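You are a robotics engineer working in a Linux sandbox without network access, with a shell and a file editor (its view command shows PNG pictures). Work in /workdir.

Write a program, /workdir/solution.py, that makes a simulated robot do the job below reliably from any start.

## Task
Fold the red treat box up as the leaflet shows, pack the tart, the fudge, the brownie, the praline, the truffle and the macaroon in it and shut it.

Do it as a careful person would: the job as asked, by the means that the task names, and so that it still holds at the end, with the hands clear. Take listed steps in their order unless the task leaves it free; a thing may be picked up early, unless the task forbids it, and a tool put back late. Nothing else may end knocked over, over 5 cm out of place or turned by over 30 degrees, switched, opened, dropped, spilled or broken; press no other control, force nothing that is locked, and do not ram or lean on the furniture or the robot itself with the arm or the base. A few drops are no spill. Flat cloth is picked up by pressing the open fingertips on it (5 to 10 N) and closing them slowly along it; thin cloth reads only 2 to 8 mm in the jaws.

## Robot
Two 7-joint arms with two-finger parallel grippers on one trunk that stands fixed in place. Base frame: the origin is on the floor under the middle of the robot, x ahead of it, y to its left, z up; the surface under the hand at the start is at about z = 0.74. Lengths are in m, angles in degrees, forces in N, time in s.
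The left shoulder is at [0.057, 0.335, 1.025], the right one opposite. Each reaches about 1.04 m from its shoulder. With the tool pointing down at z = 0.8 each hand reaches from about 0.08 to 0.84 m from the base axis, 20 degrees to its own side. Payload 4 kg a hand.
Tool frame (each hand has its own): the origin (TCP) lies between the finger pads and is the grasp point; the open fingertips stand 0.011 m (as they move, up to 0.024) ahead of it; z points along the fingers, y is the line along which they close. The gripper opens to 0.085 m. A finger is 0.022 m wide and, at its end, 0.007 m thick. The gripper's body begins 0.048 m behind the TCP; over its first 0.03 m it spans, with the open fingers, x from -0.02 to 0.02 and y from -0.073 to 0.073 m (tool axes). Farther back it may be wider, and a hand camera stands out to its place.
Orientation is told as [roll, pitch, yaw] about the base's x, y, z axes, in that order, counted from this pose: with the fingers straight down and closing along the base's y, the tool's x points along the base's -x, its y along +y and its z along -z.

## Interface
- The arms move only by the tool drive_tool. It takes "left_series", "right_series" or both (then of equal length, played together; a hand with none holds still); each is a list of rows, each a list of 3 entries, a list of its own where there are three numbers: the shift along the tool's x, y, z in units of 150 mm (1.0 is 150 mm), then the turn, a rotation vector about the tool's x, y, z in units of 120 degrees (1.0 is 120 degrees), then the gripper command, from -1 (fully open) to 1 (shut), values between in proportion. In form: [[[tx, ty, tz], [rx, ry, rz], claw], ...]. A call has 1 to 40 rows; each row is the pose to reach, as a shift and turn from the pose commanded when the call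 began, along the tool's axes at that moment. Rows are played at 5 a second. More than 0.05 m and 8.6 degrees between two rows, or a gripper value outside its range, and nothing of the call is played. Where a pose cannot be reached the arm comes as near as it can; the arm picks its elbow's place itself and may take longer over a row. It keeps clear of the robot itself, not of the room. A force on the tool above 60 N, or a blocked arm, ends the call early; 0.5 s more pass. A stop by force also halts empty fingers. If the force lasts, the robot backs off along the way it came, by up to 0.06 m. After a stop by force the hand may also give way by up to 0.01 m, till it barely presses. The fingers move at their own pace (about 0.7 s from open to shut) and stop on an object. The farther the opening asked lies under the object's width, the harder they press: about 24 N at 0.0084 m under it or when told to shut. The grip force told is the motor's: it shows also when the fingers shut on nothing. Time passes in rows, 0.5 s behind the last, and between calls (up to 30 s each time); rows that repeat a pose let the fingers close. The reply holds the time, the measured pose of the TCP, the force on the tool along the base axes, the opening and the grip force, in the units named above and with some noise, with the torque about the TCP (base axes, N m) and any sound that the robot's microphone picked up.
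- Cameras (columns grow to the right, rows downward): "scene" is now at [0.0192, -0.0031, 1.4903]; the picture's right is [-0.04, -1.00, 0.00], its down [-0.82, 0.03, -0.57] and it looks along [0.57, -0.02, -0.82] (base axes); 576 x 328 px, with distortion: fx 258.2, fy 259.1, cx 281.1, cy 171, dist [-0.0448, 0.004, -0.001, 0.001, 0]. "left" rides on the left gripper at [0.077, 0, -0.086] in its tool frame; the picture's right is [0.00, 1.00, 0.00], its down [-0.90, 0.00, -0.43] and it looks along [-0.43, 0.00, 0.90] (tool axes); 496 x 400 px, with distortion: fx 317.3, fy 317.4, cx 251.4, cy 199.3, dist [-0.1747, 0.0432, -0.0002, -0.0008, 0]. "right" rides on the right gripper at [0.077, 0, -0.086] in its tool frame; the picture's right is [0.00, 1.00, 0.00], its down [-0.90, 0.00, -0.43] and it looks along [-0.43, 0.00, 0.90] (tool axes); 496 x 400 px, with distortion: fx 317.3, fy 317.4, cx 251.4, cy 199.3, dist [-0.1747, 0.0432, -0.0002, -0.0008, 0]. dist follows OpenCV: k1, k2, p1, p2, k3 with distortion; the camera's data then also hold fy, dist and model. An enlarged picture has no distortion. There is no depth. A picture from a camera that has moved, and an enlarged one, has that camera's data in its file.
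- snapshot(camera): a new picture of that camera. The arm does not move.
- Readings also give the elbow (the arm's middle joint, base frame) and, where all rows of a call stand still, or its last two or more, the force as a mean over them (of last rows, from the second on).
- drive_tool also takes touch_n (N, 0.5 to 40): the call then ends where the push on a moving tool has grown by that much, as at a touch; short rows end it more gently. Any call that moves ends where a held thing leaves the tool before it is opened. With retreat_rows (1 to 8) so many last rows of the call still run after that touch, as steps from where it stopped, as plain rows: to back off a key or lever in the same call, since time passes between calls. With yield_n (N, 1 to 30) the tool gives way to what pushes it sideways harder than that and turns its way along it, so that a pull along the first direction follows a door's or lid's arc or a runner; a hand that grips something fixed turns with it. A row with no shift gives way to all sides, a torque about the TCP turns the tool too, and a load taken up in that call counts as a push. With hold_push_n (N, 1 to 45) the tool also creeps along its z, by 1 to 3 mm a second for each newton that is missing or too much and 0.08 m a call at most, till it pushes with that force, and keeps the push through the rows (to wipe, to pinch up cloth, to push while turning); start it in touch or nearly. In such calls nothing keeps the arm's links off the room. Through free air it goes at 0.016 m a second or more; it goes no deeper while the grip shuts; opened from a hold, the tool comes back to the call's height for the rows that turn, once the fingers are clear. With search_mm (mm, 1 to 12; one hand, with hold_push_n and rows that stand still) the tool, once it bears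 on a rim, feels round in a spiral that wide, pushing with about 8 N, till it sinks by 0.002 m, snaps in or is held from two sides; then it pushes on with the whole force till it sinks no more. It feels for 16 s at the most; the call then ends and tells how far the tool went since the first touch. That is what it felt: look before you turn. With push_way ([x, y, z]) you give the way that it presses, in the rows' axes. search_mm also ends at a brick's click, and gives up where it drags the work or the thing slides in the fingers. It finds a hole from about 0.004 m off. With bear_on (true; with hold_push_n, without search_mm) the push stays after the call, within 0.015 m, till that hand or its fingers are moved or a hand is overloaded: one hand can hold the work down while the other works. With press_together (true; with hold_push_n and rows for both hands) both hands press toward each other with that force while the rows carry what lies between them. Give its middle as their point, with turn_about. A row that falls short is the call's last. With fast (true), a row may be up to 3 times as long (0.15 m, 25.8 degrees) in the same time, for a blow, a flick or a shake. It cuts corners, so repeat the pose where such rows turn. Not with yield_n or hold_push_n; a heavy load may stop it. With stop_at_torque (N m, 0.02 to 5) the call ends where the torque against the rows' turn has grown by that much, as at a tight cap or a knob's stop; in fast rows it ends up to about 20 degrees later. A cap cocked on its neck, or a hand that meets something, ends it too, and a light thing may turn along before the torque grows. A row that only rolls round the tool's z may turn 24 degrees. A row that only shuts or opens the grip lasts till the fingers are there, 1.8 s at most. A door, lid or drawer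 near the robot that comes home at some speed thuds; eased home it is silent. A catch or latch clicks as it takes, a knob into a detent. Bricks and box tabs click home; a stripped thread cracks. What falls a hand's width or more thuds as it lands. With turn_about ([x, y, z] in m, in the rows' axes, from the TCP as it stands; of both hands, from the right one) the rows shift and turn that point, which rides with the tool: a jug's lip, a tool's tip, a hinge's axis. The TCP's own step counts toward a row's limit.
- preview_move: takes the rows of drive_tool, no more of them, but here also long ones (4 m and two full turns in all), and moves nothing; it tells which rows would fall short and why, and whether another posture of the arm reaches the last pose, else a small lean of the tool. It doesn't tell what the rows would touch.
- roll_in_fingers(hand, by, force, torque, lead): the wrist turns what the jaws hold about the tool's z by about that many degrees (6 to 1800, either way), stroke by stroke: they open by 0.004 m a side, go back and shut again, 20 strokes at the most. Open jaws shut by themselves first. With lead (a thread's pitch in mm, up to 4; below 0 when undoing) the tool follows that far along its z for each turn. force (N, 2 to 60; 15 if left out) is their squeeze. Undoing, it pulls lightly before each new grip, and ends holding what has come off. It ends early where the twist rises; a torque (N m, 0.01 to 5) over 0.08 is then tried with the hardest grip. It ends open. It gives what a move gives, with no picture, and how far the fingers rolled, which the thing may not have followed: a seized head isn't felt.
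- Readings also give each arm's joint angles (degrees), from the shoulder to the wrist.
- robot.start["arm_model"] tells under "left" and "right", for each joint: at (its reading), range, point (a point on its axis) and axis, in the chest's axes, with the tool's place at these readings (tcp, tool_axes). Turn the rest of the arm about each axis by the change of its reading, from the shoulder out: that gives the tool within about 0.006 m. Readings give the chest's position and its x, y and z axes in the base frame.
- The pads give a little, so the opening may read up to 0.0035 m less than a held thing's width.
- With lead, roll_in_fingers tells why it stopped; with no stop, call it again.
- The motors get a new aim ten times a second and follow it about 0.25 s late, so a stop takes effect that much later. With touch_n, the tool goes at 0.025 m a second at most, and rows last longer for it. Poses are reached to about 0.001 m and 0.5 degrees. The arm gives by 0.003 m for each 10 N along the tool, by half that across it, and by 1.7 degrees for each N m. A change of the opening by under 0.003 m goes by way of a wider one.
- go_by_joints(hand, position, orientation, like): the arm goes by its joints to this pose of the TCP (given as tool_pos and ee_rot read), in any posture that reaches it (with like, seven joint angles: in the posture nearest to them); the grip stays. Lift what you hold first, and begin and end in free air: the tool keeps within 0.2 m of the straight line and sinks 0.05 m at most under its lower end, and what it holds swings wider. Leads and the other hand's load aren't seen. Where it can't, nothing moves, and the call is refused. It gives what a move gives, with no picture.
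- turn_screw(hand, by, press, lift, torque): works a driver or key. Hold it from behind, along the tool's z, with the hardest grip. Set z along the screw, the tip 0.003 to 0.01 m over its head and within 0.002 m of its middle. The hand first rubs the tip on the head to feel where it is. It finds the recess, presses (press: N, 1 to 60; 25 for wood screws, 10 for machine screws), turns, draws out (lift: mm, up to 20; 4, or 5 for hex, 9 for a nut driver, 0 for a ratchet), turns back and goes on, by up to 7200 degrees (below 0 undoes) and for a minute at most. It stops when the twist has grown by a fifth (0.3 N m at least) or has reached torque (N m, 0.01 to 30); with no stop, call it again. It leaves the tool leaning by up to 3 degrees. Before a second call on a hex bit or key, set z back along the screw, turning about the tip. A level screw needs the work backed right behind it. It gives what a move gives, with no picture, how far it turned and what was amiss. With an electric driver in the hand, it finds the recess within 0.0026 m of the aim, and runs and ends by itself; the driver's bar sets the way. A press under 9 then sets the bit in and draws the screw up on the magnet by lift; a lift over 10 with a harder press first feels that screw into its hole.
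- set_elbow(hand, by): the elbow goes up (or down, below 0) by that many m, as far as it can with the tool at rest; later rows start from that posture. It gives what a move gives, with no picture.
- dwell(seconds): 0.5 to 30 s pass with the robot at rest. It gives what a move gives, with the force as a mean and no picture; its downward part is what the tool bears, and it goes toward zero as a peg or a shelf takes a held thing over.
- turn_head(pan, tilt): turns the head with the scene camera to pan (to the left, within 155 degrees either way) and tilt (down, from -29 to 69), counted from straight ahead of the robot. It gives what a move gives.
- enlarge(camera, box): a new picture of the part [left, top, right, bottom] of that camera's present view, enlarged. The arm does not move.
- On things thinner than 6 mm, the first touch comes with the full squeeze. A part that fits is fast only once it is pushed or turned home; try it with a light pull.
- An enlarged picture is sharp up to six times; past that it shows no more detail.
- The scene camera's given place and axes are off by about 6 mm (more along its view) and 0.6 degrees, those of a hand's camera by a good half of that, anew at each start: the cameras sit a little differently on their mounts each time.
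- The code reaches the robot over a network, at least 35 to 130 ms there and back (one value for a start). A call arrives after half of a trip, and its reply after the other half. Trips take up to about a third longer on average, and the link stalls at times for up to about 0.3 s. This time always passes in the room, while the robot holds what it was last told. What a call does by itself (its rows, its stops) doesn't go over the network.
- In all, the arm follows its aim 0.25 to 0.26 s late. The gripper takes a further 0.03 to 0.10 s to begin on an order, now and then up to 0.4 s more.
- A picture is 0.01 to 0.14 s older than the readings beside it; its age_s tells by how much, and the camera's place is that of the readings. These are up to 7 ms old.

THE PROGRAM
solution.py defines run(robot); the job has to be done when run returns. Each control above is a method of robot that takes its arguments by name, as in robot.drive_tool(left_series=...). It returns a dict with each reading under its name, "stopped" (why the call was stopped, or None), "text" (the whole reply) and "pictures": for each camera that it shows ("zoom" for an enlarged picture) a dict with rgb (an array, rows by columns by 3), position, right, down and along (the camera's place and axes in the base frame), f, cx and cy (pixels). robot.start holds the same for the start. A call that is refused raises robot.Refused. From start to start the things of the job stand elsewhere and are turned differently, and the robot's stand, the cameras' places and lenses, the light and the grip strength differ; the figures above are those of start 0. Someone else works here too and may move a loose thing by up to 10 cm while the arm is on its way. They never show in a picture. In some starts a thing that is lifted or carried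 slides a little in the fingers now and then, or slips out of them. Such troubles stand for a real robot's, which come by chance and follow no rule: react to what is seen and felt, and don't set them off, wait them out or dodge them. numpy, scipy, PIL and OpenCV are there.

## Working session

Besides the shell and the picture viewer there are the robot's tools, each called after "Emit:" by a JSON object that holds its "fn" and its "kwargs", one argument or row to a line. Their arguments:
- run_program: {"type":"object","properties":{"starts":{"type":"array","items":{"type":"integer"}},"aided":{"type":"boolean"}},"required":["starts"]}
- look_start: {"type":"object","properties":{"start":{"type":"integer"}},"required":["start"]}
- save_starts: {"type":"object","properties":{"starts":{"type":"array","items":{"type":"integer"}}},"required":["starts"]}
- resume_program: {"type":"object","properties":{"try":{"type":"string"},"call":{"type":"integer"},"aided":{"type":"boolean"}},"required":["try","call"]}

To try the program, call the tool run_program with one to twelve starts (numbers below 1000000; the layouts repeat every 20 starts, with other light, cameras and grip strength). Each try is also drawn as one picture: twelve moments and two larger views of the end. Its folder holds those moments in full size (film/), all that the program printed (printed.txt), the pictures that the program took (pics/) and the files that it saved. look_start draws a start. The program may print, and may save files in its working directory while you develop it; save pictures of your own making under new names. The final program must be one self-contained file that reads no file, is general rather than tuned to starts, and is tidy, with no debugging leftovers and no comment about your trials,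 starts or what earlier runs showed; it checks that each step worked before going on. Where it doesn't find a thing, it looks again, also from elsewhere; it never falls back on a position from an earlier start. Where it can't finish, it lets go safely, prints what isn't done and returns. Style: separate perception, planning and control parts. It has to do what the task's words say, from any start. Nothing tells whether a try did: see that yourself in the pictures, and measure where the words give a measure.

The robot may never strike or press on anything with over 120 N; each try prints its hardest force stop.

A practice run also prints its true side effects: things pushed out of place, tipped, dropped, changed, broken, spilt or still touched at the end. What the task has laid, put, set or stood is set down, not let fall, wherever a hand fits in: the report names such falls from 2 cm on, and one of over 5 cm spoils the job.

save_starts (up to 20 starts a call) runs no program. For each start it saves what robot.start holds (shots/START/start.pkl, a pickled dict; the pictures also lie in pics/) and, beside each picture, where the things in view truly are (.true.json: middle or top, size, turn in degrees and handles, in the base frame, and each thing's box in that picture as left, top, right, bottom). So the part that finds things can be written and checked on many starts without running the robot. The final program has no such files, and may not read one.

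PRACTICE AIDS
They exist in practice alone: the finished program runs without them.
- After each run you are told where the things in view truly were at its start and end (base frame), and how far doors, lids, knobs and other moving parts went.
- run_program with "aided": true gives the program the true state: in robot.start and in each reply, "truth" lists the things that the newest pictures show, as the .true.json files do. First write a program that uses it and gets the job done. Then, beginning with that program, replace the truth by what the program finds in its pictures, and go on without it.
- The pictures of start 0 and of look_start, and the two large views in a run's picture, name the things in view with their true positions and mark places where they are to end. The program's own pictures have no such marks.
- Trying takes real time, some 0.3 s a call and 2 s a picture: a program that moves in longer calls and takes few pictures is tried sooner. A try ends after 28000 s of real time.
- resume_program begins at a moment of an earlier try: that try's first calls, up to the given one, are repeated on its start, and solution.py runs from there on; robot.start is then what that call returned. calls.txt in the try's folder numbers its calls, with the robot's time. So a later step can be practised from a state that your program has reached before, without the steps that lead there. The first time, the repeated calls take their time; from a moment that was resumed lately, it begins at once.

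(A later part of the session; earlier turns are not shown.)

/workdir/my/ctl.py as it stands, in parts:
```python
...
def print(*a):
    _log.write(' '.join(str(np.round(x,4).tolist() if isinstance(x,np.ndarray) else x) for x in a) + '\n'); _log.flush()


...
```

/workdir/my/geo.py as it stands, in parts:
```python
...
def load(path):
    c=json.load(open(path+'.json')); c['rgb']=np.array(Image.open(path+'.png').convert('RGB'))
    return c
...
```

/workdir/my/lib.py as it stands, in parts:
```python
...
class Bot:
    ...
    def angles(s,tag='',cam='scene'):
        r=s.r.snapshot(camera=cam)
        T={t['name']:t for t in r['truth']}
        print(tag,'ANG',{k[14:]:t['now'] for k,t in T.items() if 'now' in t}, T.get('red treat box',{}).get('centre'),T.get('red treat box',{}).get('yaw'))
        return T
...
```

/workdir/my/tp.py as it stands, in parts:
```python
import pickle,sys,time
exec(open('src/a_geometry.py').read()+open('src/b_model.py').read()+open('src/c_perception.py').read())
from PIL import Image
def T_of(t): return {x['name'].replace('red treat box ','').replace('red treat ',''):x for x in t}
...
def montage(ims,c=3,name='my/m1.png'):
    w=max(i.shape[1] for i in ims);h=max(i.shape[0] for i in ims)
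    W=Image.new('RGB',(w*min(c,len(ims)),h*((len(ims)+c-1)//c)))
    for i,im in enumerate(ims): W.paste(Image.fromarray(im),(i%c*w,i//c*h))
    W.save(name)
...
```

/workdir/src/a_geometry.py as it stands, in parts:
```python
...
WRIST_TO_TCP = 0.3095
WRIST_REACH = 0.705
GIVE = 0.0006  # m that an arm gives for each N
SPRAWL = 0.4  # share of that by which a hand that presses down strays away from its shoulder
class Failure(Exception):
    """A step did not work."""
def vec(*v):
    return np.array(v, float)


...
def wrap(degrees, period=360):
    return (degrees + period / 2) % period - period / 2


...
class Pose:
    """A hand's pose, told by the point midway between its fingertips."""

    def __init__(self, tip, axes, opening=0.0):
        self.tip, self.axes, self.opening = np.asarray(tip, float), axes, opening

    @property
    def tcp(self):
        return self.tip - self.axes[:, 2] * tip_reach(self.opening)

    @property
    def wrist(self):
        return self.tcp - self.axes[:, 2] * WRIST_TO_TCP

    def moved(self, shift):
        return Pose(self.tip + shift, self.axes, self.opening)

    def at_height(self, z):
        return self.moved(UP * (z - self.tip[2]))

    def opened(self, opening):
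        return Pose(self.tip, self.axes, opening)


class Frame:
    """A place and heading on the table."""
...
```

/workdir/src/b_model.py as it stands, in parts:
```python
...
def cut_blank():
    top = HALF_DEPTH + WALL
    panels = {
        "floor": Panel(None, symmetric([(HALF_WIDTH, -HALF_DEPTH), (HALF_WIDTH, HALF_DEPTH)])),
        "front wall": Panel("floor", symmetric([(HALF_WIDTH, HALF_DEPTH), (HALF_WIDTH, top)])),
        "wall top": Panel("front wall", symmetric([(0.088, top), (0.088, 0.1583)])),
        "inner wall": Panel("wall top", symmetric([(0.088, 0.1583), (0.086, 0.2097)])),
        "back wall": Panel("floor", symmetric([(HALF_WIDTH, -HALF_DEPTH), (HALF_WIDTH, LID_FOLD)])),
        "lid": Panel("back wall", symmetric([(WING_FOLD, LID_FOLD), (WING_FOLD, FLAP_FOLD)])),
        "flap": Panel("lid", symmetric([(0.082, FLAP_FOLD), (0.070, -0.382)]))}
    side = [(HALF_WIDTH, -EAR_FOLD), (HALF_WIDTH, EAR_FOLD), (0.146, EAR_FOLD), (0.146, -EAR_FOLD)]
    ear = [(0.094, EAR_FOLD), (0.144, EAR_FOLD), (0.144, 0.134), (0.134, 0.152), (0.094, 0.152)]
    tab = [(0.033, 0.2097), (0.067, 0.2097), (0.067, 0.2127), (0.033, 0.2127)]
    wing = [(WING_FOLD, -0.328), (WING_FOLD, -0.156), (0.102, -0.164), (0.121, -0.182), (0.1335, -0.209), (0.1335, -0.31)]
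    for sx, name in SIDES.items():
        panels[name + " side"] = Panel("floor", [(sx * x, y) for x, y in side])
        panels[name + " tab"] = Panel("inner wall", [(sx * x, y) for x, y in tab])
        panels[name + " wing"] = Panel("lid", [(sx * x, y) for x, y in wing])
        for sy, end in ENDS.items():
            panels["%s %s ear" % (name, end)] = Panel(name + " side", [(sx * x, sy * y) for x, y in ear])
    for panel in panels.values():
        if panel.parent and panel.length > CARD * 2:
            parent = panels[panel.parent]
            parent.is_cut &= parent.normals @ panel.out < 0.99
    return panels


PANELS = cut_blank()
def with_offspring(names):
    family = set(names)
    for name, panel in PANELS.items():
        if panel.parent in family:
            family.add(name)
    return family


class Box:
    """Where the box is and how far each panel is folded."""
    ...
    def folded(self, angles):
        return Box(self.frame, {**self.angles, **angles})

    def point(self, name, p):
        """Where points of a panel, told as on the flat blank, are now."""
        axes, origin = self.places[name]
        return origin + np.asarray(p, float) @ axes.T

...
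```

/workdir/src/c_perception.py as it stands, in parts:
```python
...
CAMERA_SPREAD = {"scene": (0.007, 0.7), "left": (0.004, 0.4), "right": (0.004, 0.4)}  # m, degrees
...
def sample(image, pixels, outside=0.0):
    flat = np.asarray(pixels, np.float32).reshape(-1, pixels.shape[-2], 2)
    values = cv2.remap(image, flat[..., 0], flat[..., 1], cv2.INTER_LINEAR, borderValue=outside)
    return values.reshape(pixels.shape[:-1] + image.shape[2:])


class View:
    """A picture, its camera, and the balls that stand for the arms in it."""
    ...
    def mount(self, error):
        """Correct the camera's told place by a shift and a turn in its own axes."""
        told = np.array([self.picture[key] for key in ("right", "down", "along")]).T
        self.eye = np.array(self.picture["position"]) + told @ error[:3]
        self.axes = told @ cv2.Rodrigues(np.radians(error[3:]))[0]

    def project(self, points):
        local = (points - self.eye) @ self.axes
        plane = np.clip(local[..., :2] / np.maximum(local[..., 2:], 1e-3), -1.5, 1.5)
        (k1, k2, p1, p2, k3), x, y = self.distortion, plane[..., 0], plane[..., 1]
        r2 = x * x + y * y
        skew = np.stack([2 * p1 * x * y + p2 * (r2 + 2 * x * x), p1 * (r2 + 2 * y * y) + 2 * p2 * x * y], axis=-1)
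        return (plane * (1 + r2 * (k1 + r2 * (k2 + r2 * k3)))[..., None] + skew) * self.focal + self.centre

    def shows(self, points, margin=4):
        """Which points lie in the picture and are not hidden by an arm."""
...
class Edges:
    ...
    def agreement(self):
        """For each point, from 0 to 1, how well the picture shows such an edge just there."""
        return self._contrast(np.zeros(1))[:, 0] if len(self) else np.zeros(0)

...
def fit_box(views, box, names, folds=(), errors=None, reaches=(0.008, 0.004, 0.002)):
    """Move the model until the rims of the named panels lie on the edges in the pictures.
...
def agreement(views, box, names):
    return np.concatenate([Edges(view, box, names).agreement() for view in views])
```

```bash
cd /workdir && python3 - <<'E'
s=open('src/b_model.py').read()
s=s.replace("(0.070, -0.382)","(0.070, -0.3815)").replace("(0.134, 0.152), (0.094, 0.152)","(0.134, 0.1525), (0.094, 0.1525)")
open('src/b_model.py','w').write(s)
s=open('src/a_geometry.py').read()
s=s.replace("WRIST_REACH = 0.705\n","WRIST_RANGE = (0.265, 0.705)  # from the shoulder\n")
s=s.replace('''    @property
    def wrist(self):
        return self.tcp - self.axes[:, 2] * WRIST_TO_TCP
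''','''    @property
    def wrist(self):
        return self.tcp - self.axes[:, 2] * WRIST_TO_TCP

    def behind(self, distance, x=0.0, y=0.0):
        """A point of the hand, so far up from its fingertips."""
        return self.tip + self.axes @ vec(x, y, -distance)
''')
open('src/a_geometry.py','w').write(s)
E
cat >> src/c_perception.py <<'E'
def search_fold(views, box, name, low, high):
    """The box with one panel at the angle for which the pictures best show its rim."""
    trials = [box.folded({name: angle}) for angle in np.arange(low, high + 0.1, 1.5)]
    return max(trials, key=lambda trial: np.sum(agreement(views, trial, [name]) - 0.35))


class Plan:
    """A view redrawn as seen from straight above, true for what lies at one height."""

    def __init__(self, view, low, high, height, pixel):
        self.low, self.pixel, self.height = vec(*low), pixel, height
        x, y = np.meshgrid(*(np.arange(a, b, pixel) for a, b in zip(low, high)), indexing="ij")
        points = np.stack([x, y, np.full_like(x, height)], axis=-1)
        pixels = view.project(points)
        self.rgb, self.redness = sample(view.rgb, pixels), sample(view.redness, pixels)
        self.shown = view.shows(points, margin=1)
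        self.eye = view.eye

    def cells(self, points):
        """Columns and rows of points given in the base frame."""
        return ((np.asarray(points)[..., :2] - self.low) / self.pixel)[..., ::-1]

    def place(self, cell):
        return np.append(self.low + np.asarray(cell)[::-1] * self.pixel, self.height)

    def silhouette(self, box):
        mask = np.zeros(self.shown.shape, np.uint8)
        for name, panel in PANELS.items():
            rays = box.point(name, panel.corners) - self.eye
            corners = self.eye + rays * ((self.height - self.eye[2]) / rays[:, 2:])
            cv2.fillConvexPoly(mask, np.round(self.cells(corners) * 16).astype(np.int32), 1, shift=4)
        return mask


def grown(mask, cells):
    return cv2.dilate(mask.astype(np.uint8), cv2.getStructuringElement(cv2.MORPH_ELLIPSE, (2 * cells + 1,) * 2)) > 0


def find_box(view, box, reach):
    """Look for the box's red shape at any heading, within reach (m) of where it was."""
    origin, size = box.frame.origin, 0.45
    plan = Plan(view, origin[:2] - reach - size, origin[:2] + reach + size, origin[2], 0.005)
    picture = (np.clip((plan.redness - 0.26) / 0.08, -1, 1) * plan.shown).astype(np.float32)
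    rim, best = int(reach / plan.pixel), (-np.inf, box)
    for yaw in np.arange(-180, 180, 3.0):
        shape = plan.silhouette(Box(Frame(origin, yaw), box.angles))[rim:-rim, rim:-rim]
        template = (2.0 * shape - grown(shape, 5)).astype(np.float32)
        _, score, _, cell = cv2.minMaxLoc(cv2.matchTemplate(picture, template, cv2.TM_CCORR))
        if score > best[0]:
            shift = (vec(*cell[::-1]) - rim) * plan.pixel
            best = (score, Box(Frame(origin + vec(*shift, 0), yaw), box.angles))
    return best[1]


class Table:
    """The table top as the scene camera shows it: where it ends, and what stands on it."""

    def __init__(self, view, box):
        self.plan = plan = Plan(view, (0.1, -0.95), (1.05, 0.65), box.frame.origin[2], 0.005)
        card = plan.silhouette(box)
        beside = -plan.redness[grown(card, 8) & ~grown(card, 2) & plan.shown]
        green = plan.shown & (-plan.redness > np.percentile(beside, 60) - 0.055)
        green = cv2.morphologyEx(green.astype(np.uint8), cv2.MORPH_OPEN, np.ones((3, 3)))
        _, labels = cv2.connectedComponents((green | grown(card, 2)).astype(np.uint8))
        green = (green > 0) & (labels == np.bincount(labels[card > 0]).argmax())
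        self.top = cv2.fillConvexPoly(np.zeros_like(card), cv2.convexHull(cv2.findNonZero(green.astype(np.uint8))), 1) > 0
        self.free = self.top & (green | grown(card, 2))

    def _depth(self, mask, points):
        inside, outside = (cv2.distanceTransform(m.astype(np.uint8), cv2.DIST_L2, 5) for m in (mask, ~mask))
        depth = (inside - outside - np.where(mask, 0.5, -0.5)).astype(np.float32) * self.plan.pixel
        return sample(depth, self.plan.cells(points), outside=-0.2)

    def room(self, points):
        """How far points are from anything but the box, or from the table's edge; below 0 where they are not clear."""
        return self._depth(self.free, points)

    def support(self, points):
        """How far points lie inside the table's edge."""
        return self._depth(self.top, points)


class Eyes:
    """Takes pictures and keeps track of the box in them."""

    def __init__(self, robot, hands):
        self.robot, self.hands = robot, hands
        self.errors = {camera: np.zeros(6) for camera in CAMERA_SPREAD}
        self.wide = None

    def snap(self, camera):
        picture = self.robot.snapshot(camera=camera)["pictures"][camera]
        view = View(camera, picture, self.hands.balls(), self.errors[camera])
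        self.wide = view if camera == "scene" else self.wide
        return view

    def zoom(self, points, margin=9):
        pixels = self.wide.project(points)
        low = np.clip(pixels.min(axis=0) - margin, 0, self.wide.size - 40)
        high = np.clip(pixels.max(axis=0) + margin, low + 40, self.wide.size)
        picture = self.robot.enlarge(camera="scene", box=[int(v) for v in (*low, *high)])["pictures"]["zoom"]
        return View("scene", picture, self.hands.balls(), self.errors["scene"])

    def zoom_on(self, box):
        return self.zoom(np.vstack([box.point(name, panel.corners) for name, panel in PANELS.items()]))

    @staticmethod
    def _steady(views, box, names, reaches):
        """The box fitted by the named panels, and whether the pictures bear it out."""
        box = fit_box(views, box, names, [name for name in names if box.angles[name]], reaches=reaches)
        marks = agreement(views, box, names)
        return box, marks.sum() > 25 and marks.mean() > 0.6

    def locate(self, box, names, reach):
        """Search the table for the box."""
        box = find_box(self.snap("scene"), box, reach)
        box, sure = self._steady([self.zoom_on(box)], box, names, (0.016, 0.008, 0.004, 0.002))
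        if not sure:
            raise Failure("the box is not to be seen")
        return box

    def calibrate(self, views, box):
        """Find the cameras' true mounts from several views of the flat blank."""
        errors = dict(self.errors)
        box = fit_box(views, box, list(PANELS), errors=errors, reaches=(0.02, 0.012, 0.008, 0.004, 0.002, 0.002))
        if min(np.mean(np.append(agreement([view], box, list(PANELS)), 0)) for view in views) < 0.6:
            raise Failure("the cameras do not agree on where the blank is")
        self.errors = errors
        self.wide.mount(errors["scene"])
        return box

    def survey(self, box, search, hands=()):
        """The box as it is now; search gives the range of angles of each panel that may have moved."""
        steady = [name for name in PANELS if name not in with_offspring(search)]
        views = [self.zoom_on(box)] + [self.snap(hand) for hand in hands]
        fitted, sure = self._steady(views, box, steady, (0.008, 0.004, 0.002))
        if not sure:
            fitted = self.locate(box, steady, 0.2)
            views[0] = self.zoom_on(fitted)
        for name, (low, high) in search.items():
            fitted = search_fold(views, fitted, name, low, high)
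        folds = [name for name in PANELS if fitted.angles[name] or name in search]
        return fit_box(views, fitted, list(PANELS), folds, reaches=(0.003, 0.002))


E
cat > my/tp3.py <<'E'
__name__='x'
exec(open('my/tp.py').read())
ims=[]
for s in range(20):
    st=pickle.load(open(f'shots/{s}/start.pkl','rb'))
    import json; b=T_of(json.load(open(f'shots/{s}/pics/000_scene.true.json'))['things'])['box']
    v=View('scene',st['pictures']['scene'],[],np.zeros(6)); t=time.time()
    box=find_box(v,Box(Frame((.5,-.15,.74),0)),.35); t1=time.time()-t
    box=fit_box([v],box,list(PANELS),reaches=(.016,.008))
    T=Table(v,box)
    print(s,round(t1,1),np.round((box.frame.origin-b['centre'])[:2]*1000),round(wrap(box.frame.yaw-b['yaw']+180),1),agreement([v],box,list(PANELS)).mean().round(2))
    im=T.plan.rgb.copy(); im[~T.top]*=.45; im[T.top&~T.free]=im[T.top&~T.free]*.5+[0,0,127]
    ims.append(np.ascontiguousarray(im[::-1,::-1]).astype(np.uint8))
montage(ims,4)
E
python3 my/tp3.py
```

```text
0 0.4 [ 8. -0.] 0.6 0.96
1 0.3 [-7.  4.] 0.3 0.96
2 0.3 [-5. -7.] -0.0 0.99
3 0.3 [7. 9.] 0.4 1.0
4 0.3 [ 6. 15.] -1.3 0.98
5 0.3 [0. 2.] 0.2 1.0
6 0.3 [3. 6.] -0.4 1.0
7 0.3 [2. 3.] 1.2 1.0
8 0.3 [-0.  2.] 0.5 0.99
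9 0.3 [11. -2.] 0.2 0.93
10 0.3 [ 5. -2.] -0.3 0.98
11 0.3 [-2. -1.] -0.1 0.92
12 0.3 [-2.  1.] 0.4 0.88
13 0.3 [  1. -10.] -0.4 1.0
14 0.3 [1. 6.] -0.1 1.0
15 0.3 [ 5. 16.] 0.8 1.0
16 0.3 [-4. -6.] 0.1 0.82
17 0.3 [-2.  6.] 0.0 1.0
18 0.3 [-5. -1.] -0.0 1.0
19 0.3 [ 1. -1.] 0.2 0.97
```

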